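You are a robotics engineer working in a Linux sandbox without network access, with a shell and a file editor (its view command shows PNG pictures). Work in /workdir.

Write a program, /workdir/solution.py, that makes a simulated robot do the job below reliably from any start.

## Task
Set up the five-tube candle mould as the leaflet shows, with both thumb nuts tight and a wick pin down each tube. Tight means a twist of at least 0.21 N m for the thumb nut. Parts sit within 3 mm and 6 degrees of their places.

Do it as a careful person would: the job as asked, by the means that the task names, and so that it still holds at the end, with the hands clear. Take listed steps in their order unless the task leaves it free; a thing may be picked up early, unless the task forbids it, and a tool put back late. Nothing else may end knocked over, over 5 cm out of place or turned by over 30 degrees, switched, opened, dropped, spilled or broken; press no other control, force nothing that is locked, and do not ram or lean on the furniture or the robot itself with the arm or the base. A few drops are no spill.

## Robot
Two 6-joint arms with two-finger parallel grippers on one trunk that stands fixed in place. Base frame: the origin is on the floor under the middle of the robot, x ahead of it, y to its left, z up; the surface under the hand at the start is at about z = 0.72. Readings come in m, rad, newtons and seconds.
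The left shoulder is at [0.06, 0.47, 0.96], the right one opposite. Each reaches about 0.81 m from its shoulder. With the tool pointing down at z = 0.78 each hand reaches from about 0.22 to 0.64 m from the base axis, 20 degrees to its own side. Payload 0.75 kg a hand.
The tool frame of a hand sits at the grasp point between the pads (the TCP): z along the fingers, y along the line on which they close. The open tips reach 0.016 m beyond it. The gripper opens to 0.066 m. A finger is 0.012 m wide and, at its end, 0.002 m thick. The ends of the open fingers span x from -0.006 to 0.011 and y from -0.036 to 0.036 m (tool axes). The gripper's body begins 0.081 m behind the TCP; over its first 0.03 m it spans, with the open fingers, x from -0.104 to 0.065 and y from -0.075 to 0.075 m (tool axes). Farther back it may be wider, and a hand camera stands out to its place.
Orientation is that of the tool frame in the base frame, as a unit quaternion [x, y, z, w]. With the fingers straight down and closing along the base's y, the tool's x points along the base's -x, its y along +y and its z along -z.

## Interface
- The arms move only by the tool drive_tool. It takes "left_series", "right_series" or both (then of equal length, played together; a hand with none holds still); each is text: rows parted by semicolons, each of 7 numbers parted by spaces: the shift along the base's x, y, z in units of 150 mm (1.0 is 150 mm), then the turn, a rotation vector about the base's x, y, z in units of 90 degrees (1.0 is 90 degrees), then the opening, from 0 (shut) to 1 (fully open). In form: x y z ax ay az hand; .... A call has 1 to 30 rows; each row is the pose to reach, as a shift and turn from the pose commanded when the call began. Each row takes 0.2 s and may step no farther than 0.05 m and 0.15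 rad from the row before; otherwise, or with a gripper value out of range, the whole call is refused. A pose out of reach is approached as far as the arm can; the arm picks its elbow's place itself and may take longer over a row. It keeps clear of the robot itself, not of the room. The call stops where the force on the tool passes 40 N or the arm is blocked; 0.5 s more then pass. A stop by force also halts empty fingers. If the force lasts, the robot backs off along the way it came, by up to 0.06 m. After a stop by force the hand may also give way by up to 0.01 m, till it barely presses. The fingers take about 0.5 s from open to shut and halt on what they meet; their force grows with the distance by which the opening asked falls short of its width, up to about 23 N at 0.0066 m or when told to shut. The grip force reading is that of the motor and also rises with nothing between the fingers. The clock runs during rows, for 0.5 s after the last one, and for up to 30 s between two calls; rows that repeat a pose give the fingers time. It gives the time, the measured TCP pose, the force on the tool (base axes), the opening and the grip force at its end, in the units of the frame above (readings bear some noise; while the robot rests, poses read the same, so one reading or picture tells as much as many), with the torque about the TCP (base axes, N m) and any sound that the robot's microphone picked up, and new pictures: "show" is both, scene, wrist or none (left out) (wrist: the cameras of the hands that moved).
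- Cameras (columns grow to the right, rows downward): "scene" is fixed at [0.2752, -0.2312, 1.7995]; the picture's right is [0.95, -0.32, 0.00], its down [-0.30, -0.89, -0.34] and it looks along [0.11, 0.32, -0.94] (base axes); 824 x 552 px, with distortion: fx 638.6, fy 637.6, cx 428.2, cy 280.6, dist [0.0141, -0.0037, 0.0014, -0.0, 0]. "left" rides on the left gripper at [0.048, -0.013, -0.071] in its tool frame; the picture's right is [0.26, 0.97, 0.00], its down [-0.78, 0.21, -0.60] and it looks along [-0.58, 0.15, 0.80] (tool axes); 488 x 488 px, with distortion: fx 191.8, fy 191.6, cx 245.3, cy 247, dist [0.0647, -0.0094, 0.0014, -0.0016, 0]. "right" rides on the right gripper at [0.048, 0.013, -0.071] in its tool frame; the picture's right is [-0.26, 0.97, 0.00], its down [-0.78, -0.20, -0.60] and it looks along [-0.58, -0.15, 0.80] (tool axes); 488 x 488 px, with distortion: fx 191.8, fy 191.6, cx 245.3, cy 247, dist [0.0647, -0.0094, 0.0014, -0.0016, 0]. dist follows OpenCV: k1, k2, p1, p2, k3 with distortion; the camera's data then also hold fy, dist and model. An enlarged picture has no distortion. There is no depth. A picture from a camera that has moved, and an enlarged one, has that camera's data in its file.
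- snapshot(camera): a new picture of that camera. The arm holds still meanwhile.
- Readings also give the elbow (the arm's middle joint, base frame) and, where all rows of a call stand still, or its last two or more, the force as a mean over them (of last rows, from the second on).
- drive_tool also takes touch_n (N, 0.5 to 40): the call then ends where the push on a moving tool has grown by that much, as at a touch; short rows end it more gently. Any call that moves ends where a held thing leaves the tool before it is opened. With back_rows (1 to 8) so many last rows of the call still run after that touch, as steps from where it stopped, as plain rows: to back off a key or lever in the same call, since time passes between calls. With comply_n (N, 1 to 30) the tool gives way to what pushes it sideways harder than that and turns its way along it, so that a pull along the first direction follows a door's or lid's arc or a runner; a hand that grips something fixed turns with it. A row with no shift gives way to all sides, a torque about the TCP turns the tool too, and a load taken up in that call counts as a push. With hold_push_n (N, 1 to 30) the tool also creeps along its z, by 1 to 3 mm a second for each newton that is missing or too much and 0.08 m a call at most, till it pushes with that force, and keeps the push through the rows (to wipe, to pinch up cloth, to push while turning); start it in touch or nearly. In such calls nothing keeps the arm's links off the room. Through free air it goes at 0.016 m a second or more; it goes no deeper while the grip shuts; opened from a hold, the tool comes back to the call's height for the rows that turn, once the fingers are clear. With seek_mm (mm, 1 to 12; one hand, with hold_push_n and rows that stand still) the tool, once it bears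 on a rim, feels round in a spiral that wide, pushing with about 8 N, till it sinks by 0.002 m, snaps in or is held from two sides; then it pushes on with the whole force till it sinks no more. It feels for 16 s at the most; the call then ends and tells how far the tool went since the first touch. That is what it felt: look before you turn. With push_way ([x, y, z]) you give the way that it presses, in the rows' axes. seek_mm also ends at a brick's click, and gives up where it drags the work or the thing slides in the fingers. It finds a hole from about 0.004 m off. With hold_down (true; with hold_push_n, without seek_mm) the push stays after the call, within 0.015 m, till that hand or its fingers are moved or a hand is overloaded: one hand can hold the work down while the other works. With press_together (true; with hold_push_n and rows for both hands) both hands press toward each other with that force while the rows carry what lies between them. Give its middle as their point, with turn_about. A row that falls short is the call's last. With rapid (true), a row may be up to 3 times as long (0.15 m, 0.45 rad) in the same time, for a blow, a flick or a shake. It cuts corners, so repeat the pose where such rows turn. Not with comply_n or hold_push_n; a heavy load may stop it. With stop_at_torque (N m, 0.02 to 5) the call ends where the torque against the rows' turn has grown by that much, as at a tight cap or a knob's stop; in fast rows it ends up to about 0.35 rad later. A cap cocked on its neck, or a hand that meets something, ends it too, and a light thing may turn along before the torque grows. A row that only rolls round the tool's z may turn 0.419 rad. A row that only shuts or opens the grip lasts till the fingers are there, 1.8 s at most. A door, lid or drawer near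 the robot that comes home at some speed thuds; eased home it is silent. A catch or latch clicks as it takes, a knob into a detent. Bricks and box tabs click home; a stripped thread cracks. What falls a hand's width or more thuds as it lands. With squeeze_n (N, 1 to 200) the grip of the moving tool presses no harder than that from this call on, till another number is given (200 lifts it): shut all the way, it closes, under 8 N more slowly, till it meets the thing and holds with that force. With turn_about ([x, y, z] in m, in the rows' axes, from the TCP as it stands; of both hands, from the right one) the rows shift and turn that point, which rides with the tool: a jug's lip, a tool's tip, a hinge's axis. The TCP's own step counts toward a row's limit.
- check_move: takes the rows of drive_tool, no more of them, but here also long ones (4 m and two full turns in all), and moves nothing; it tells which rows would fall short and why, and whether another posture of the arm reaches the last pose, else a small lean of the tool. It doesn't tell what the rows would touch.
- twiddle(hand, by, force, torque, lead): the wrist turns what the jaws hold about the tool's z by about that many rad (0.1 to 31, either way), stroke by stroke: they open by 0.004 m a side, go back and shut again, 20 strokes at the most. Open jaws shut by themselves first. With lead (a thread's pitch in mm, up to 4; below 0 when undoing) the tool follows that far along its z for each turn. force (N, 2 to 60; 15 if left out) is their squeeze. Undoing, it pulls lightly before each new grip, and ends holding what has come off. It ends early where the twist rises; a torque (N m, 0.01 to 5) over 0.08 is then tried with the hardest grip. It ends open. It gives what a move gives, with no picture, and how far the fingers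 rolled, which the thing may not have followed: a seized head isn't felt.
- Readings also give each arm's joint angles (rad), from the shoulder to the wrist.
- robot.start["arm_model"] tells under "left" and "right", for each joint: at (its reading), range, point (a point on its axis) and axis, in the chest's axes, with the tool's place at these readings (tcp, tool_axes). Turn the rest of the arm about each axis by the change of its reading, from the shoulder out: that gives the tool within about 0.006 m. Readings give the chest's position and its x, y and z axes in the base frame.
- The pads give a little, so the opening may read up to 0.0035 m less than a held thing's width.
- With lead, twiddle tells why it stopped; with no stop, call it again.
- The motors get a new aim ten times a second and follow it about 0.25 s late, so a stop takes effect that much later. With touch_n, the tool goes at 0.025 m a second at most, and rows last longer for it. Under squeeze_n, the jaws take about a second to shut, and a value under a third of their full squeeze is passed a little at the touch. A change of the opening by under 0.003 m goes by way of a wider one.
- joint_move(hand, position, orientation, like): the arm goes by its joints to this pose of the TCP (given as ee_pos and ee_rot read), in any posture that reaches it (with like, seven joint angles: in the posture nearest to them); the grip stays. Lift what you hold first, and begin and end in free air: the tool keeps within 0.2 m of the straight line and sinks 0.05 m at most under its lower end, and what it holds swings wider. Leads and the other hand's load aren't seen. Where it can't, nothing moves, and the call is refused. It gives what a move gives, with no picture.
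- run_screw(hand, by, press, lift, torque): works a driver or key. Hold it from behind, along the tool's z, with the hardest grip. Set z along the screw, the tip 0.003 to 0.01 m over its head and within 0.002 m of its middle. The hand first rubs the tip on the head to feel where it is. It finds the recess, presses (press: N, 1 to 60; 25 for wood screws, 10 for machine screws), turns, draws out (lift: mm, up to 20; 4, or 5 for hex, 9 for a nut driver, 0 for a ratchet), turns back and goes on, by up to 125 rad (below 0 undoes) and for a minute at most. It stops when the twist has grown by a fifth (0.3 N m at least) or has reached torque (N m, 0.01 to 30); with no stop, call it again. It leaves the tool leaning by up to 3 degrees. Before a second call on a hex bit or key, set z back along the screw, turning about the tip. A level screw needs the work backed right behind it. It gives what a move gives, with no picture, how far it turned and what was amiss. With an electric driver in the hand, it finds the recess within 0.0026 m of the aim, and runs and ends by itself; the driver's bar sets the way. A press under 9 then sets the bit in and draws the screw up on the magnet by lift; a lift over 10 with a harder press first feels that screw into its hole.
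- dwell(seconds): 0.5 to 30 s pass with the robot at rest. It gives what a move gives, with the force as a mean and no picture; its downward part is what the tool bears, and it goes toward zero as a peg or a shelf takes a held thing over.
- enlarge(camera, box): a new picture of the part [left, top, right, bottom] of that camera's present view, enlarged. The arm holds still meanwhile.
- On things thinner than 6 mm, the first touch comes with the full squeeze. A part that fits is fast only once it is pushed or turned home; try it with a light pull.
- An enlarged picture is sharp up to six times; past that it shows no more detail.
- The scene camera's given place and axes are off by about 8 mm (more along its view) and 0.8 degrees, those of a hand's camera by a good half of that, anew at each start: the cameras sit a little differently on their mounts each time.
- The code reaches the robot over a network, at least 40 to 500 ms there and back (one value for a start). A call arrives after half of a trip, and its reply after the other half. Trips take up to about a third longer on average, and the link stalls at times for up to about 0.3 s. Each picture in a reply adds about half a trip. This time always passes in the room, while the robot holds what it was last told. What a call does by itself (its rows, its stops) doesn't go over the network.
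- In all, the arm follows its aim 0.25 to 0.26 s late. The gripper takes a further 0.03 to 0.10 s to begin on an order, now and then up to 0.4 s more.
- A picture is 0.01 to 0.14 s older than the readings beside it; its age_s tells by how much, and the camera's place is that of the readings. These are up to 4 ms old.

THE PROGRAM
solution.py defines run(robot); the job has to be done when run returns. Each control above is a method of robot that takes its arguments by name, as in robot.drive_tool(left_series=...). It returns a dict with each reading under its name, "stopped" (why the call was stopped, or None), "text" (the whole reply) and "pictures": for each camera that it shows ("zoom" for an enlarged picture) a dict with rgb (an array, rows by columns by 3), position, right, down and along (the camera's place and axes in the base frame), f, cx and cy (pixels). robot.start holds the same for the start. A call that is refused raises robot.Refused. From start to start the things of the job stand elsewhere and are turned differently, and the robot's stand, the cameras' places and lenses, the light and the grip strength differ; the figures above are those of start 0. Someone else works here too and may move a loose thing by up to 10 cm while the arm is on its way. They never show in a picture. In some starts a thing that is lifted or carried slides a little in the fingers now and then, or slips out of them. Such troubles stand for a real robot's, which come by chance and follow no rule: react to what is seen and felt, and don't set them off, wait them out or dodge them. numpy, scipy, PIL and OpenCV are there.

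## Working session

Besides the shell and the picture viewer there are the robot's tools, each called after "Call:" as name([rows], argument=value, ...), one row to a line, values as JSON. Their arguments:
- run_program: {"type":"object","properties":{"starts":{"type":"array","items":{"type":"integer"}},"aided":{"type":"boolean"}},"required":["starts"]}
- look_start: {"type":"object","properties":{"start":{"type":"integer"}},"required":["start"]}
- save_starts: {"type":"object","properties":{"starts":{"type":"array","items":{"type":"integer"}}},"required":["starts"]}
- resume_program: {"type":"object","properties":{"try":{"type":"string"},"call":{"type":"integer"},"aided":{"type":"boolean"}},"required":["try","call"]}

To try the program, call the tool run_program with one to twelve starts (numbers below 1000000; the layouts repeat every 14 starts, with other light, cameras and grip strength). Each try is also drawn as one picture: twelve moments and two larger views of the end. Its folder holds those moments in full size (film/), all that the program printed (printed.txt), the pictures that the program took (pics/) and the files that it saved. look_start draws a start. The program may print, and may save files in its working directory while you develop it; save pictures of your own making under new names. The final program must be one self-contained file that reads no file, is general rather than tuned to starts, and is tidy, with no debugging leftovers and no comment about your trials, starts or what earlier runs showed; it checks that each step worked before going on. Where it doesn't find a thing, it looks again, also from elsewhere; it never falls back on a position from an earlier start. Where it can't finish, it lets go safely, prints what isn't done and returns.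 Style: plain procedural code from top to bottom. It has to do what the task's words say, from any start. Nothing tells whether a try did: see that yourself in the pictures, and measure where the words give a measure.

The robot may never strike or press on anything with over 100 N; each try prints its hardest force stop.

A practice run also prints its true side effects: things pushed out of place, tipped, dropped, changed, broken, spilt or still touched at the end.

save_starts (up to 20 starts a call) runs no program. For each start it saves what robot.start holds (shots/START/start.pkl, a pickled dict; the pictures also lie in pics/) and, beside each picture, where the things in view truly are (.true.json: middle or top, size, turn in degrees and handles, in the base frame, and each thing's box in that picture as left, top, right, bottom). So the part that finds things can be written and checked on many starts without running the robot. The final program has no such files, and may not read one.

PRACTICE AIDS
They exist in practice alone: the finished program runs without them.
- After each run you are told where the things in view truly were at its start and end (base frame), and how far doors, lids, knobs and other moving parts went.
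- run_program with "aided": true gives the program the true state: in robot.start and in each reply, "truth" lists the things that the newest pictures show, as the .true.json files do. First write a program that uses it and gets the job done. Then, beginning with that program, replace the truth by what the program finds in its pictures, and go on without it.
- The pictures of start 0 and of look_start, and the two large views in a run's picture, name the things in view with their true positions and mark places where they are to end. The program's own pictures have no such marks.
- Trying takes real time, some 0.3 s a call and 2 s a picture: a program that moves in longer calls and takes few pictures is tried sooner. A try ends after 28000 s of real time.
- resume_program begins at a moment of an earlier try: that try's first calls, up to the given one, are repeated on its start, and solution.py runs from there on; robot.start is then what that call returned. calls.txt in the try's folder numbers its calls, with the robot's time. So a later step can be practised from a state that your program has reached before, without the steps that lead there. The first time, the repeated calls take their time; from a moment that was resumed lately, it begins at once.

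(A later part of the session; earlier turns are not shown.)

View /tmp/m.png

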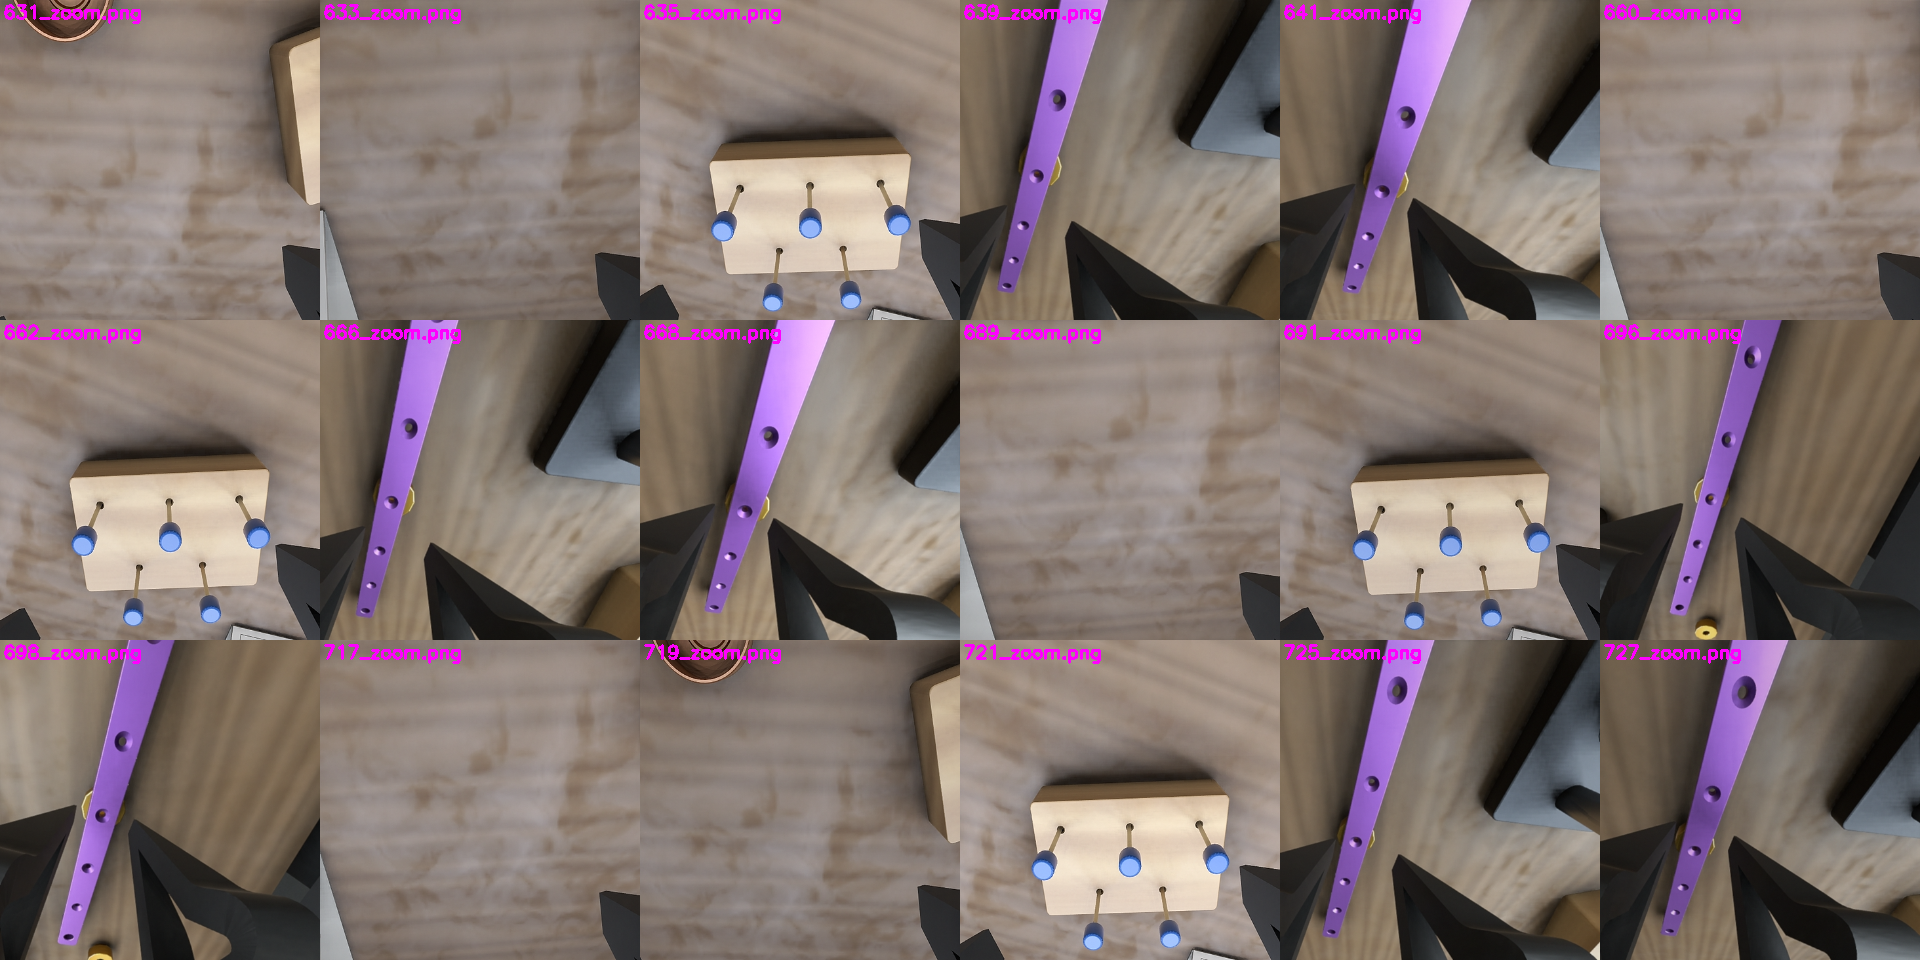

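```bash
cd /workdir && ls; cat build.sh; cat exp/e16.py; wc -l src/*.py
```

```text
__pycache__
build.sh
exp
pics
runs
shots
solution.py
src
start0
tools
v
#!/bin/bash
cd /workdir
if [ "$1" = dev ]; then shift; cat src/*.py tools/dev.py "$@" > solution.py; else cat src/*.py > solution.py; fi
python3 -m py_compile solution.py && wc -l solution.py
def main(robot):
    G = globals(); S = dict(stage='tube'); real_fit_one = G['fit_one']
    G['parts_to_fit'] = lambda: [S['stage']] if S['stage'] and (not THINGS or open_slots(S['stage'])) and WORLD['readings']['t'] < 620 else []
    def fit_one(kind):
        x, y = base_pose()[:2, 3]
        if kind != 'tube': return real_fit_one(kind)
        _print('t %.0f' % WORLD['readings']['t'], *[brief(t) + '/%d' % t['rest'] for t in THINGS if t['kind'] in ('bar', 'trough', 'nut')])
        S['stage'] = None
        if y < -50:
            S['stage'] = 'trough'; tr = of_kind('trough')[0]; here = tr['pose']; push = shift(650 - here[0, 3], -20)
            tr['pose'] = push @ here; hand, tool, _ = plan_pull(tr); tr['pose'] = here
            real = G['plan_pull']; G['plan_pull'] = lambda t: (hand, inv(push) @ tool, push)
            try: pull_in(tr)
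            finally: G['plan_pull'] = real
            _print('pushed to', *[brief(t) + '/%.0f' % (yaw_of(t['pose']) / DEG) for t in of_kind('trough')])
            pi = G['pull_in']
            def pull(t): pi(t); _print('pulled to', *[brief(t) + '/%.0f' % (yaw_of(t['pose']) / DEG) for t in of_kind('trough')])
            G['pull_in'] = pull
    G['fit_one'] = fit_one
    traced('pull_in')
    _run(robot)
   141 src/10_core.py
   141 src/20_shapes.py
   167 src/30_fit.py
   148 src/40_robot.py
   227 src/45_move.py
   382 src/50_find.py
   110 src/60_calibrate.py
   327 src/70_plan.py
   524 src/80_handle.py
   147 src/90_run.py
  2314 total
```

```bash
cd /workdir && cat src/70_plan.py; cat exp/e15.py 2>/dev/null
```

```text
# ---------------------------------------------------------------- planning how to take and set a part
# For each part: where along the base it goes and at what height, how far it slides into its seat and how
# well it must be lined up for that, its width between the fingers, and the height at which the pads take it.

PARTS = {
    "seal": {"slots": SOCKETS, "seat": 10, "depth": 7, "play": 0.5, "width": 26, "hold": 15.5},
    "tube": {"slots": SOCKETS, "seat": 28, "depth": 12, "play": 0.5, "width": 24, "hold": 62},
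    "trough": {"slots": (0,), "seat": 102.6, "depth": 45.5, "play": 0.7, "width": 48, "hold": 11},
    "bar": {"slots": (0,), "seat": 112.6, "depth": 35.5, "play": 0.7, "width": 18, "hold": 17},
    "nut": {"slots": POSTS, "seat": 134.6, "depth": 5.5, "play": 0.5, "width": 27.5, "hold": 9.5},
    "pin": {"slots": SOCKETS, "seat": 28.6, "depth": 106, "play": 0.9, "width": 13, "hold": 116},
}
THREAD, PITCH, TIGHT, WRIST_FRICTION = 8.0, 1.25, 0.21, 0.16
PAD = np.array([3.0, 0.0, 10.0])
TAKE_ROOM, LEAVE_ROOM, ASTRIDE, NEAR_HOME = 14, 7, 18, 3.2


def slot_pose(kind, slot):
    return base_pose() @ shift(slot, 0, PARTS[kind]["seat"])


def grasps(kind, centre=0):
    """Tool poses in the part's frame that take it, and how awkward each is. A pin's tip has to stay in view."""
    if COUNT[kind] == 1:
        rolls = range(-32, 33, 8) if kind == "bar" else range(-12, 13, 4)
        ways = [(x, 0, tilt, roll) for x in range(-80, 81, 20) for tilt in range(-42, 43, 7) for roll in rolls]
    else:
        tilts = range(-48, 7, 3) if kind == "pin" else range(-56, 57, 4)
        ways = [(0, higher, tilt, 0) for tilt in tilts for higher in ((0, 9) if kind in ("seal", "tube") else (0,))]
    x, higher, tilt, roll = np.array(ways, float).T
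    height = PARTS[kind]["hold"] + higher + np.abs(tilt) / 30 + np.abs(roll) / 4 * (kind == "trough")
    poses = shift(x, 0, height) @ turn("x", roll * DEG) @ turn("y", tilt * DEG) @ DOWN @ shift(*-PAD)
    off_centre = (np.abs(x) - abs(centre)) / (18 if kind == "bar" else 12)
    return poses, off_centre ** 2 + higher + (tilt / 20) ** 2 + np.abs(roll) / 4


def spins(kind):
    return turn("z", np.arange(0, 360, 180 if COUNT[kind] == 1 else 10) * DEG)


def clearance(hand, tool, gap, things):
    """The gap between the hand or forearm at each tool pose and the things on the table."""
    pieces = hand_pieces(gap)
    solids, corners = [hull(piece) for piece in pieces], np.vstack(pieces)
    points = np.vstack([points_of(t["kind"], t["pose"]) for t in things])
    points = points[np.unique(points // 3, axis=0, return_index=True)[1]]
    points = points[points[:, 2] > WORLD["table"] + 5]
    tall = points[points[:, 2] > WORLD["table"] + 100]
    elbows, wrists, _ = links(hand, inverse(hand, tool))
    gaps = []
    for T, elbow, wrist in zip(tool, elbows[:, :3, 3], wrists[:, :3, 3]):
        local = apply(inv(T), points)
        local = local[(np.abs(local - [-19, 0, -92]) < [105, 95, 128]).all(1)]
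        gap = min((local @ s[:, :3].T + s[:, 3]).max(1).min(initial=20) for s in solids)
        along = np.clip((tall - wrist) @ (elbow - wrist) / norm(elbow - wrist) ** 2, 0, 1)
        forearm = norm(tall - wrist - np.outer(along, elbow - wrist), axis=1).min() - 45
        body = apply(T, corners[corners[:, 2] < -65]) - [0, 0, WORLD["table"]]
        leaflet = (max(LEAFLET_X, T[0, 3] + 20) + 0.7 * body[:, 2] - body[:, 0]).min()
        stand = (apply(T, corners)[:, ::2] - STAND_EDGE).max(1).min()
        gaps.append(min(gap, forearm, leaflet, stand, (body[:, 2].min() - 12) / 3))
    return np.array(gaps)


def pose_costs(hand, tool, kind, grasp, room, things, spare=1.0):
    """How bad each tool pose is for reach and clearance; infinite where it leaves less than spare mm.

    After repeated setbacks the costs are stirred, so that another way gets tried.
    """
    gap = PARTS[kind]["width"] + room
    high = raised(tool, gap, () if grasp is None else points_of(kind, inv(grasp)))
    q, q_high = inverse(hand, tool), inverse(hand, shift(z=10) @ high)
    reach = np.minimum(joint_room(hand, q), joint_room(hand, q_high))
    usable = (reach > 0.03 * spare) & (np.abs(q - q_high).max(1) < 1.5) & (lowest(tool, gap) > spare)
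    costs = np.full(len(tool), np.inf)
    if usable.any():
        free = clearance(hand, tool[usable], gap, things)
        if np.abs(tool[:, 2, 1]).max() > 0.1:
            free = np.minimum(free, clearance(hand, (shift(*22 * way_out(tool).T) @ tool)[usable], gap, things))
        cramped = np.maximum(9 - free, 0) ** 2 / 6 + 8 * np.maximum(0.25 - reach[usable], 0)
        stretched = 6 * np.maximum(1 - q[usable, 2], 0) + 0.1 * np.abs(q[usable][:, [3, 5]]).sum(1)
        costs[usable] = np.where(free > spare, cramped + stretched, np.inf)
    return costs + max(WORLD["setbacks"] - 1, 0) * WORLD["random"].uniform(0, 2, len(costs))


def plan(kind, source, target, things, centre=0):
    """The best way for one hand to carry a part, held near a centre along it, from one pose to another among these things."""
    best = {"cost": np.inf}
    poses, awkward = grasps(kind, centre)
    for i in np.argsort(awkward):
        for hand in HANDS:
            if awkward[i] < best["cost"]:
                take, leave = source @ spins(kind) @ poses[i], target @ spins(kind) @ poses[i]
                if (joint_room(hand, inverse(hand, leave)) > 0).any():
                    taking = pose_costs(hand, take, kind, poses[i], TAKE_ROOM, things)
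                    taking[(inv(source) @ take)[:, 0, 3] * centre < -400] = np.inf
                    if awkward[i] + taking.min() < best["cost"]:
                        leaving = pose_costs(hand, shift(z=3) @ leave, kind, poses[i], LEAVE_ROOM, things)
                        cost = awkward[i] + taking.min() + leaving.min()
                        if cost < best["cost"]:
                            best = {"cost": cost, "hand": hand, "take": take[taking.argmin()]}
    return best


def leave_pose(hand, target):
    """The best tool pose that sets the held part at the target, as it now lies in the fingers, or None."""
    thing = ARM[hand]["held"]
    grasp = inv(thing["in_hand"])
    tools = target @ spins(thing["kind"]) @ grasp
    costs = pose_costs(hand, shift(z=3) @ tools, thing["kind"], grasp, LEAVE_ROOM, besides(thing), -1.5)
    return tools[costs.argmin()] if costs.min() < np.inf else None


def plan_strokes(slot):
    """The hand, its grasp, and the angles from and to which it can best turn a nut; a stretched arm is unsteady."""
    best, others = (-np.inf,), [t for t in THINGS if t["kind"] != "nut"]
    for hand in HANDS:
        for grasp, awkward in zip(*grasps("nut")):
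            grasp = shift(z=0.5) @ grasp @ shift(x=PAD[0])
            tools = slot_pose("nut", slot) @ spins("nut") @ grasp
            usable = pose_costs(hand, shift(z=4) @ tools, "nut", grasp, TAKE_ROOM, others) < np.inf
            q = inverse(hand, tools)
            onward = usable & np.roll(usable, 1) & (np.abs(np.roll(q, 1, 0) - q).max(1) < 0.45)
            for start in np.flatnonzero(onward):
                steps = min(np.roll(onward[::-1], start + 1).argmin(), 28)
                merit = steps / (4 + awkward + 15 * max(0.95 - q[start, 2], 0))
                if merit > best[0]:
                    best = (merit, hand, grasp, start * 10 * DEG, (start - steps) * 10 * DEG)
    if len(best) == 1:
        raise Trouble("no hand can turn the nut")
    return best[1:]


def free_spots(thing, hands, n):
    """Poses on bare table, well clear of other things, that the given hands reach most easily."""
    kind, step = thing["kind"], 5.0
    view, points = top_view(WORLD["overview"], WORLD["table"], step)
    inside = (points[..., 0] > 205) & (points[..., 0] < 630) & (np.abs(points[..., 1] - 40) < 460)
    tint = np.diff(np.log(view + 4.0), axis=2)
    bare = inside & (norm(tint - np.median(tint[inside], 0), axis=2) < 0.2) & (view.max(2) > 15)
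    low, tall = bare.astype("u1"), np.ones(bare.shape, "u1")
    for other in besides(thing):
        corners = points_of(other["kind"], other["pose"])
        cells = cv2.convexHull(((corners - points[0, 0])[:, 1::-1] / step).round().astype("i4"))
        cv2.fillConvexPoly(tall if corners[:, 2].max() > WORLD["table"] + 60 else low, cells, 0)
    low, tall = (cv2.distanceTransform(mask, cv2.DIST_L2, 5) * step for mask in (low, tall))
    far = sum(np.maximum(np.abs(norm(points[..., :2] - ARM[hand]["shoulder"][:2], axis=2) - 410) - 110, 0) for hand in hands)
    spots = []
    for yaw in np.arange(0, 180, 15 if COUNT[kind] == 1 else 180) * DEG:
        footprint = np.zeros((61, 61), "u1")
        cells = (points_of(kind, turn("z", yaw))[:, 1::-1] / step + 30).round().astype("i4")
        cv2.fillConvexPoly(footprint, cv2.convexHull(cells), 1)
        to_low, to_tall = cv2.erode(low, footprint), cv2.erode(tall, footprint)
        merit = np.minimum(to_low, 45) + np.minimum(to_tall, 60) + np.minimum(tall, 115) - far / 2
        merit = np.where(np.minimum(to_low, to_tall) >= 20, merit - norm(points - thing["pose"][:3, 3], axis=2) / 50, -1e3)
        for cell in map(tuple, np.argwhere((merit == maximum_filter(merit, 9)) & (merit > -1e3))):
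            spots.append((merit[cell], shift(*points[cell]) @ turn("z", yaw)))
    return [pose for _, pose in sorted(spots, key=lambda spot: -spot[0])[:n]]


def open_slots(kind):
    taken = [t["slot"] for t in of_kind(kind)]
    return sorted((s for s in PARTS[kind]["slots"] if s not in taken), key=lambda s: slot_pose(kind, s)[1, 3])


def halts_for(thing, hands):
    """Places, each with its slot, where a part can be left for a while. A pin can only stand in a hole of the bar."""
    if thing["kind"] == "pin":
        return [(slot_pose("pin", slot), slot) for slot in open_slots("pin")]
    return [(spot, None) for spot in free_spots(thing, hands, 8)]


def plan_halt(thing, target, later=()):
    """The best way to set a part down so that it can be taken from there to the target."""
    kind, best = thing["kind"], {"cost": np.inf}
    for spot, slot in halts_for(thing, {nearest_hand(thing["pose"]), nearest_hand(target)}):
        onward = plan(kind, spot, target, besides(thing) + list(later))["cost"]
        if onward < best["cost"]:
            first = plan(kind, thing["pose"], spot, besides(thing))
            if first["cost"] + onward < best["cost"]:
                best = dict(first, cost=first["cost"] + onward, spot=spot, slot=slot)
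    return best


def in_the_way(thing):
    """The loose parts without which a hand would get at this one."""
    kind, pose = thing["kind"], thing["pose"]
    kept, movable, blocking = [], [], []
    for other in sorted(besides(thing), key=lambda t: -norm((t["pose"] - pose)[:2, 3])):
        near = norm(points_of(other["kind"], other["pose"]) - pose[:3, 3], axis=1).min() < 230
        (movable if near and other["slot"] is None and other["kind"] in PARTS else kept).append(other)
    if plan(kind, pose, pose, kept)["cost"] < np.inf:
        for other in movable:
            (kept if plan(kind, pose, pose, kept + [other])["cost"] < np.inf else blocking).append(other)
    return blocking


def plan_drag(nut):
    """A pin, the way to take it, and the tool poses in which it hooks the nut and draws it to where a hand gets at it."""
    crowd = np.vstack([points_of(t["kind"], t["pose"]) for t in besides(nut)])[:, :2]
    for length in (60, 90, 120, 160):
        best = (np.inf,)
        for angle in np.arange(0, 360, 15) * DEG:
            steps = np.linspace(0, length, 8)
            path = shift(steps * np.cos(angle), steps * np.sin(angle)) @ upright(nut["pose"])
            if norm(crowd - path[1:, None, :2, 3], axis=2).min() < 22 or path[-1, 0, 3] > max(path[0, 0, 3] + 20, 640):
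                continue
            onward = plan("nut", path[-1], path[-1], besides(nut))["cost"]
            for pin in loose("pin") if onward < min(best[0], 16) else ():
                way = plan("pin", pin["pose"], path[0], besides(pin))
                if way["cost"] < np.inf:
                    grasp = inv(pin["pose"]) @ way["take"]
                    tools = shift(z=3) @ path[:, None] @ spins("pin") @ grasp
                    costs = np.max([pose_costs(way["hand"], row, "pin", grasp, 0, besides(pin)) for row in tools], 0)
                    if onward + way["cost"] + costs.min() < best[0]:
                        best = (onward + way["cost"] + costs.min(), pin, way, tools[[0, -1], costs.argmin()])
        if len(best) > 1:
            return best[1:]
    raise Trouble("no hand gets at the nut")


def plan_pull(trough):
    """The hand, its tool pose with the fingers astride a wall of the trough, and a pull across free table."""
    things, best, room = besides(trough), (np.inf,), ASTRIDE - PARTS["trough"]["width"]
    crowd = np.vstack([points_of(t["kind"], t["pose"]) for t in things])
    x, roll, tilt, spin = np.array([(x, roll, tilt, spin) for x in range(-80, 81, 20) for roll in range(8, 41, 8)
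                                    for tilt in range(-35, 36, 7) for spin in (0, 180)], float).T
    hooks = shift(x, -23.5, 19.5 - roll / 7 + np.abs(tilt) / 25) @ turn("x", roll * DEG) @ turn("y", tilt * DEG)
    hooks = hooks @ turn("z", spin * DEG) @ DOWN @ shift(*-PAD)
    for side in upright(trough["pose"]) @ spins("trough"):
        along, across, _ = apply(inv(side), crowd).T
        free = (-across[(np.abs(along) < 150) & (across < 0)]).min(initial=125) - 45
        for length in np.arange(free, 14, -15):
            pull = shift(*-length * side[:3, 1])
            for hand in HANDS if (pull @ side)[0, 3] < max(side[0, 3], LEAFLET_X - 60) else ():
                costs = np.maximum(*(pose_costs(hand, T @ hooks, "trough", None, room, things) for T in (side, pull @ side)))
                costs += (x / 30) ** 2 + roll / 8 + (tilt / 20) ** 2 - length / 4
                if costs.min() < best[0]:
                    best = (costs.min(), hand, side @ hooks[costs.argmin()], pull)
    if len(best) == 1:
        raise Trouble("no hand gets at the trough")
    return best[1:]


def fallen_grasps(thing):
    """The ways to pick up a fallen part: hand, tool pose in the part's frame and cost."""
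    kind, gap = thing["kind"], PARTS[thing["kind"]]["width"] + TAKE_ROOM
    holds = RESTS[kind][thing["rest"]][2]
    x, z, yaw, roll, tilt = np.array([(x, z, yaw + half, roll, tilt) for x, z, yaw in holds for half in (0, 180)
                                      for roll in range(-32, 33, 8) for tilt in range(-48, 49, 8)], float).T
    tools = bed_of(thing) @ shift(x, 0, z) @ turn("z", yaw * DEG)
    tools = tools @ turn("x", roll * DEG) @ turn("y", tilt * DEG) @ DOWN @ shift(*-PAD)
    lift = np.maximum(max(points_of(kind, thing["pose"])[:, 2].min() - WORLD["table"] - 1, 1.1) - lowest(tools, gap), 0)
    usable = lift < 4.5
    tools, awkward = (shift(z=lift) @ tools)[usable], (lift + np.abs(roll) / 3 + (x / 45) ** 2)[usable]
    return [(hand, inv(thing["pose"]) @ tool, cost) for hand in HANDS for tool, cost in
            zip(tools, awkward + pose_costs(hand, tools, kind, None, TAKE_ROOM, besides(thing))) if cost < np.inf]


def hands_apart(first, second, gap):
    """The least gap between two hands at these tool poses while either backs off."""
    pieces = [np.array(piece) for piece in hand_pieces(gap)]
    points = np.vstack([np.linspace(piece[:, None], piece[None], 12).reshape(-1, 3) for piece in pieces])
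    points = points[np.unique(points // 2, axis=0, return_index=True)[1]]
    poses = [inv(first @ shift(z=-a)) @ second @ shift(z=-b) for a, b in ((0, 0), (0, 20), (0, 45), (20, 0), (45, 0))]
    points = np.vstack([apply(T, points) for T in poses + [inv(poses[0])]])
    return min((points @ s[:, :3].T + s[:, 3]).max(1).min() for s in map(hull, pieces))


def stand_off(hand, tool):
    return shift(y=-130 * SIDE[hand]) @ tool


def meeting_poses(kind, left, right):
    """Poses in the air in which the hands may hold a part with these two grasps, and the joints' room in each."""
    up = -(left + right)[:3, 2]
    ahead = np.cross(((left - right) @ [0, 0, -200, 1])[:3], up)
    between = shift(*(left + right)[:3, 3] / 2)
    between[:3, :3] = np.transpose([axis / norm(axis) for axis in (ahead, np.cross(up, ahead), up)])
    least, most = (260, -80, 200, -1, -0.9, -0.4), (520, 80, 440, 1, 0.3, 0.4)
    x, y, z, yaw, pitch, roll = WORLD["random"].uniform(least, most, (1500, 6)).T
    poses = shift(x, y, WORLD["table"] + z) @ turn("z", yaw) @ turn("y", pitch) @ turn("x", roll) @ inv(between)
    room = np.sign((poses[:, 0, :3] @ points_of(kind, np.eye(4)).T).min(1) + poses[:, 0, 3] - STAND_EDGE[0])
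    for hand, grasp in zip(HANDS, (left, right)):
        tools = np.array([poses @ grasp, poses @ grasp @ shift(z=-50)])
        q = inverse(hand, np.concatenate([tools, stand_off(hand, tools)]))
        fine = (np.ptp(q, axis=0).max(1) < 1) & (lowest(tools, FULL_GAP, points_of(kind, inv(grasp))).min(0) > CLEAR_HEIGHT)
        room = np.minimum(room, np.where(fine, joint_room(hand, q).min(0), -1))
    return poses, room


def plan_leaving(hand, thing, grasp, halts):
    """At which of these halts, and in which tool pose, a hand best leaves a part that it has in this grasp."""
    best = {"cost": np.inf}
    for spot, slot in halts:
        tools = spot @ spins(thing["kind"]) @ grasp
        costs = pose_costs(hand, shift(z=3) @ tools, thing["kind"], grasp, LEAVE_ROOM, besides(thing))
        if costs.min() < best["cost"]:
            best = {"cost": costs.min(), "hand": hand, "leave": tools[costs.argmin()], "spot": spot, "slot": slot}
    return best


def plan_pass(thing, givings):
    """In which of these ways one hand holds a fallen part, and where and how the other takes it over to set it upright."""
    kind, best = thing["kind"], {"cost": np.inf}
    poses, awkward = grasps(kind)
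    halts, leavings = {hand: halts_for(thing, {hand, nearest_hand(base_pose())}) for hand in HANDS}, {}
    if not givings:
        return best
    odds = np.exp(-np.array([cost for _, _, cost in givings]) / 3), np.exp(-awkward / 3)
    for i, j in zip(*(WORLD["random"].choice(len(p), 600, p=p / p.sum()) for p in odds)):
        giver, given, cost = givings[i]
        taker, taken = HANDS[giver == "left"], WORLD["random"].choice(spins(kind)) @ poses[j]
        cost += awkward[j]
        if cost < best["cost"] and -0.65 < given[:3, 2] @ taken[:3, 2] < 0.6:
            if (taker, j) not in leavings:
                leavings[taker, j] = plan_leaving(taker, thing, poses[j], halts[taker])
            apart = hands_apart(given, taken, PARTS[kind]["width"] + TAKE_ROOM)
            cost += leavings[taker, j]["cost"] + max(22 - apart, 0) / 2
            if cost < best["cost"] and apart > 3:
                meetings, room = meeting_poses(kind, *((given, taken) if giver == "left" else (taken, given)))
                cost += 25 * max(0.3 - room.max(), 0)
                if cost < best["cost"] and room.max() > 0.05:
                    best = dict(leavings[taker, j], cost=cost, giver=giver, given=given, taken=taken,
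                                meeting=meetings[room.argmax()])
    return best


def told(h):
    r = call('snapshot', camera=h)
    return [(u['name'], u['centre'], u.get('yaw'), u.get('tilt')) for u in r.get('truth') or () if u['name'] not in ('wick pin', 'tip seal', 'mould base', 'mould tube')]
def main(robot):
    S = {c: robot.snapshot(camera=c) for c in ('scene', 'left', 'right')}
    start = min((pickle.load(open('/workdir/shots/%d/start.pkl' % n, 'rb')) for n in (125, 126, 130, 132)),
                key=lambda s: norm(np.subtract(s['pictures']['scene']['position'], S['scene']['pictures']['scene']['position'])))
    for k in ('arm_model', 'chest position'): robot.start.setdefault(k, start[k])
    robot.start['pictures'] = {c: S[c]['pictures'][c] for c in S}
    set_up(robot)
    b = next(u for u in S['scene']['truth'] if u['name'] == 'mould base')
    B = shift(b['centre'][0] * 1000, b['centre'][1] * 1000, 720) @ turn('z', b['yaw'] * DEG)
    parts = [(k, s, shift(s, 0, PARTS[k]['seat'])) for k in PARTS for s in PARTS[k]['slots']]
    bare, SHAPES['base'] = SHAPES['base'], merged([('base', np.eye(4))] + [(k, T) for k, s, T in parts])
    for h, o, m in (('left', [2.49,0.46,-0.58,-5.21,-2.71,2.32], [3.15,0.27,5.98,-0.04,-0.35,0.06]), ('right', [-0.66,-0.3,-0.04,0.77,-0.27,-2.62], [5.92,5.76,5.8,0.19,0.17,0.3])):
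        ARM[h].update(offset=np.array(o) * DEG, remount=to_pose(np.array(m) * [1, 1, 1, DEG, DEG, DEG])); take_bearings(h)
    base = shift(513.4, 91.7, 721.4) @ turn('z', -89.3 * DEG)
    pic = look_at('scene', points_of('base', base), 40)
    found = fit([pic], SHAPES['base'], base, spread(12, 12, 12, 1, 1, 1), draws=60)
    WORLD['table'] = base[2, 3]; WORLD['scene'] = base @ inv(found['pose']) @ WORLD['scene']
    THINGS.append({'kind': 'base', 'pose': base, 'slot': 0, 'seat': np.eye(4)}); SHAPES['base'] = bare
    THINGS.extend(dict(kind=k, slot=s, seat=T, pose=base_pose() @ T, rest=0) for k, s, T in parts)
    for nut in of_kind('nut')[1:]:
        slot = nut['slot']; hand, grasp, a, end = plan_strokes(slot)
        park(HANDS[hand == 'left']); rise(hand); ARM[hand]['gap'] = 41.5
        travel(hand, slot_pose('nut', slot) @ turn('z', a) @ grasp)
        a0 = a
        for i in range(5):
            try:
                go(hand, shift(z=14) @ slot_pose('nut', slot) @ turn('z', a0) @ grasp, 8); sight_mould(hand, slot_pose('nut', slot))
            except Trouble:
                find_mould(overview()); travel(hand, slot_pose('nut', slot) @ turn('z', a0) @ grasp)
                go(hand, shift(z=14) @ slot_pose('nut', slot) @ turn('z', a0) @ grasp, 8); sight_mould(hand, slot_pose('nut', slot))
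            f = sight(hand, nut, spread(0.5, 0.5, 2, 0.7, 0.7, 10))
            _print(slot, hand, 'seen', v6(inv(slot_pose('nut', slot)) @ f['pose']).round(1), 'base yaw %.1f' % (yaw_of(base_pose()) / DEG))
            if i == 4: break
            a = a0 - (a0 - yaw_of(inv(base_pose()) @ f['pose'])) % (30 * DEG) - (i % 2) * 30 * DEG
            line_up(hand, slot_pose('nut', slot) @ turn('z', a) @ grasp, [PAD], 0, 0.7); grip(hand, 0, squeeze_n=200)
            go(hand, shift(z=-1.5) @ tool_pose(hand)); T0 = tool_pose(hand)
            stopped = swing(hand, grasp, -0.3, 0, 0.02, stop_at_torque=0.21)
            turned = yaw_of(tool_pose(hand) @ inv(T0))
            _print('   hand turned %.0f deg, gap %.1f, force %.0f, Mz %.2f,' % (turned / DEG, finger_gap(hand), WORLD['readings'][hand + '_finger_force'], WORLD['readings'][hand + '_moment'][2]), (stopped or 'no stop')[:70])
            grip(hand, 41.5); swing(hand, grasp, -turned, 14, 0.13)
```

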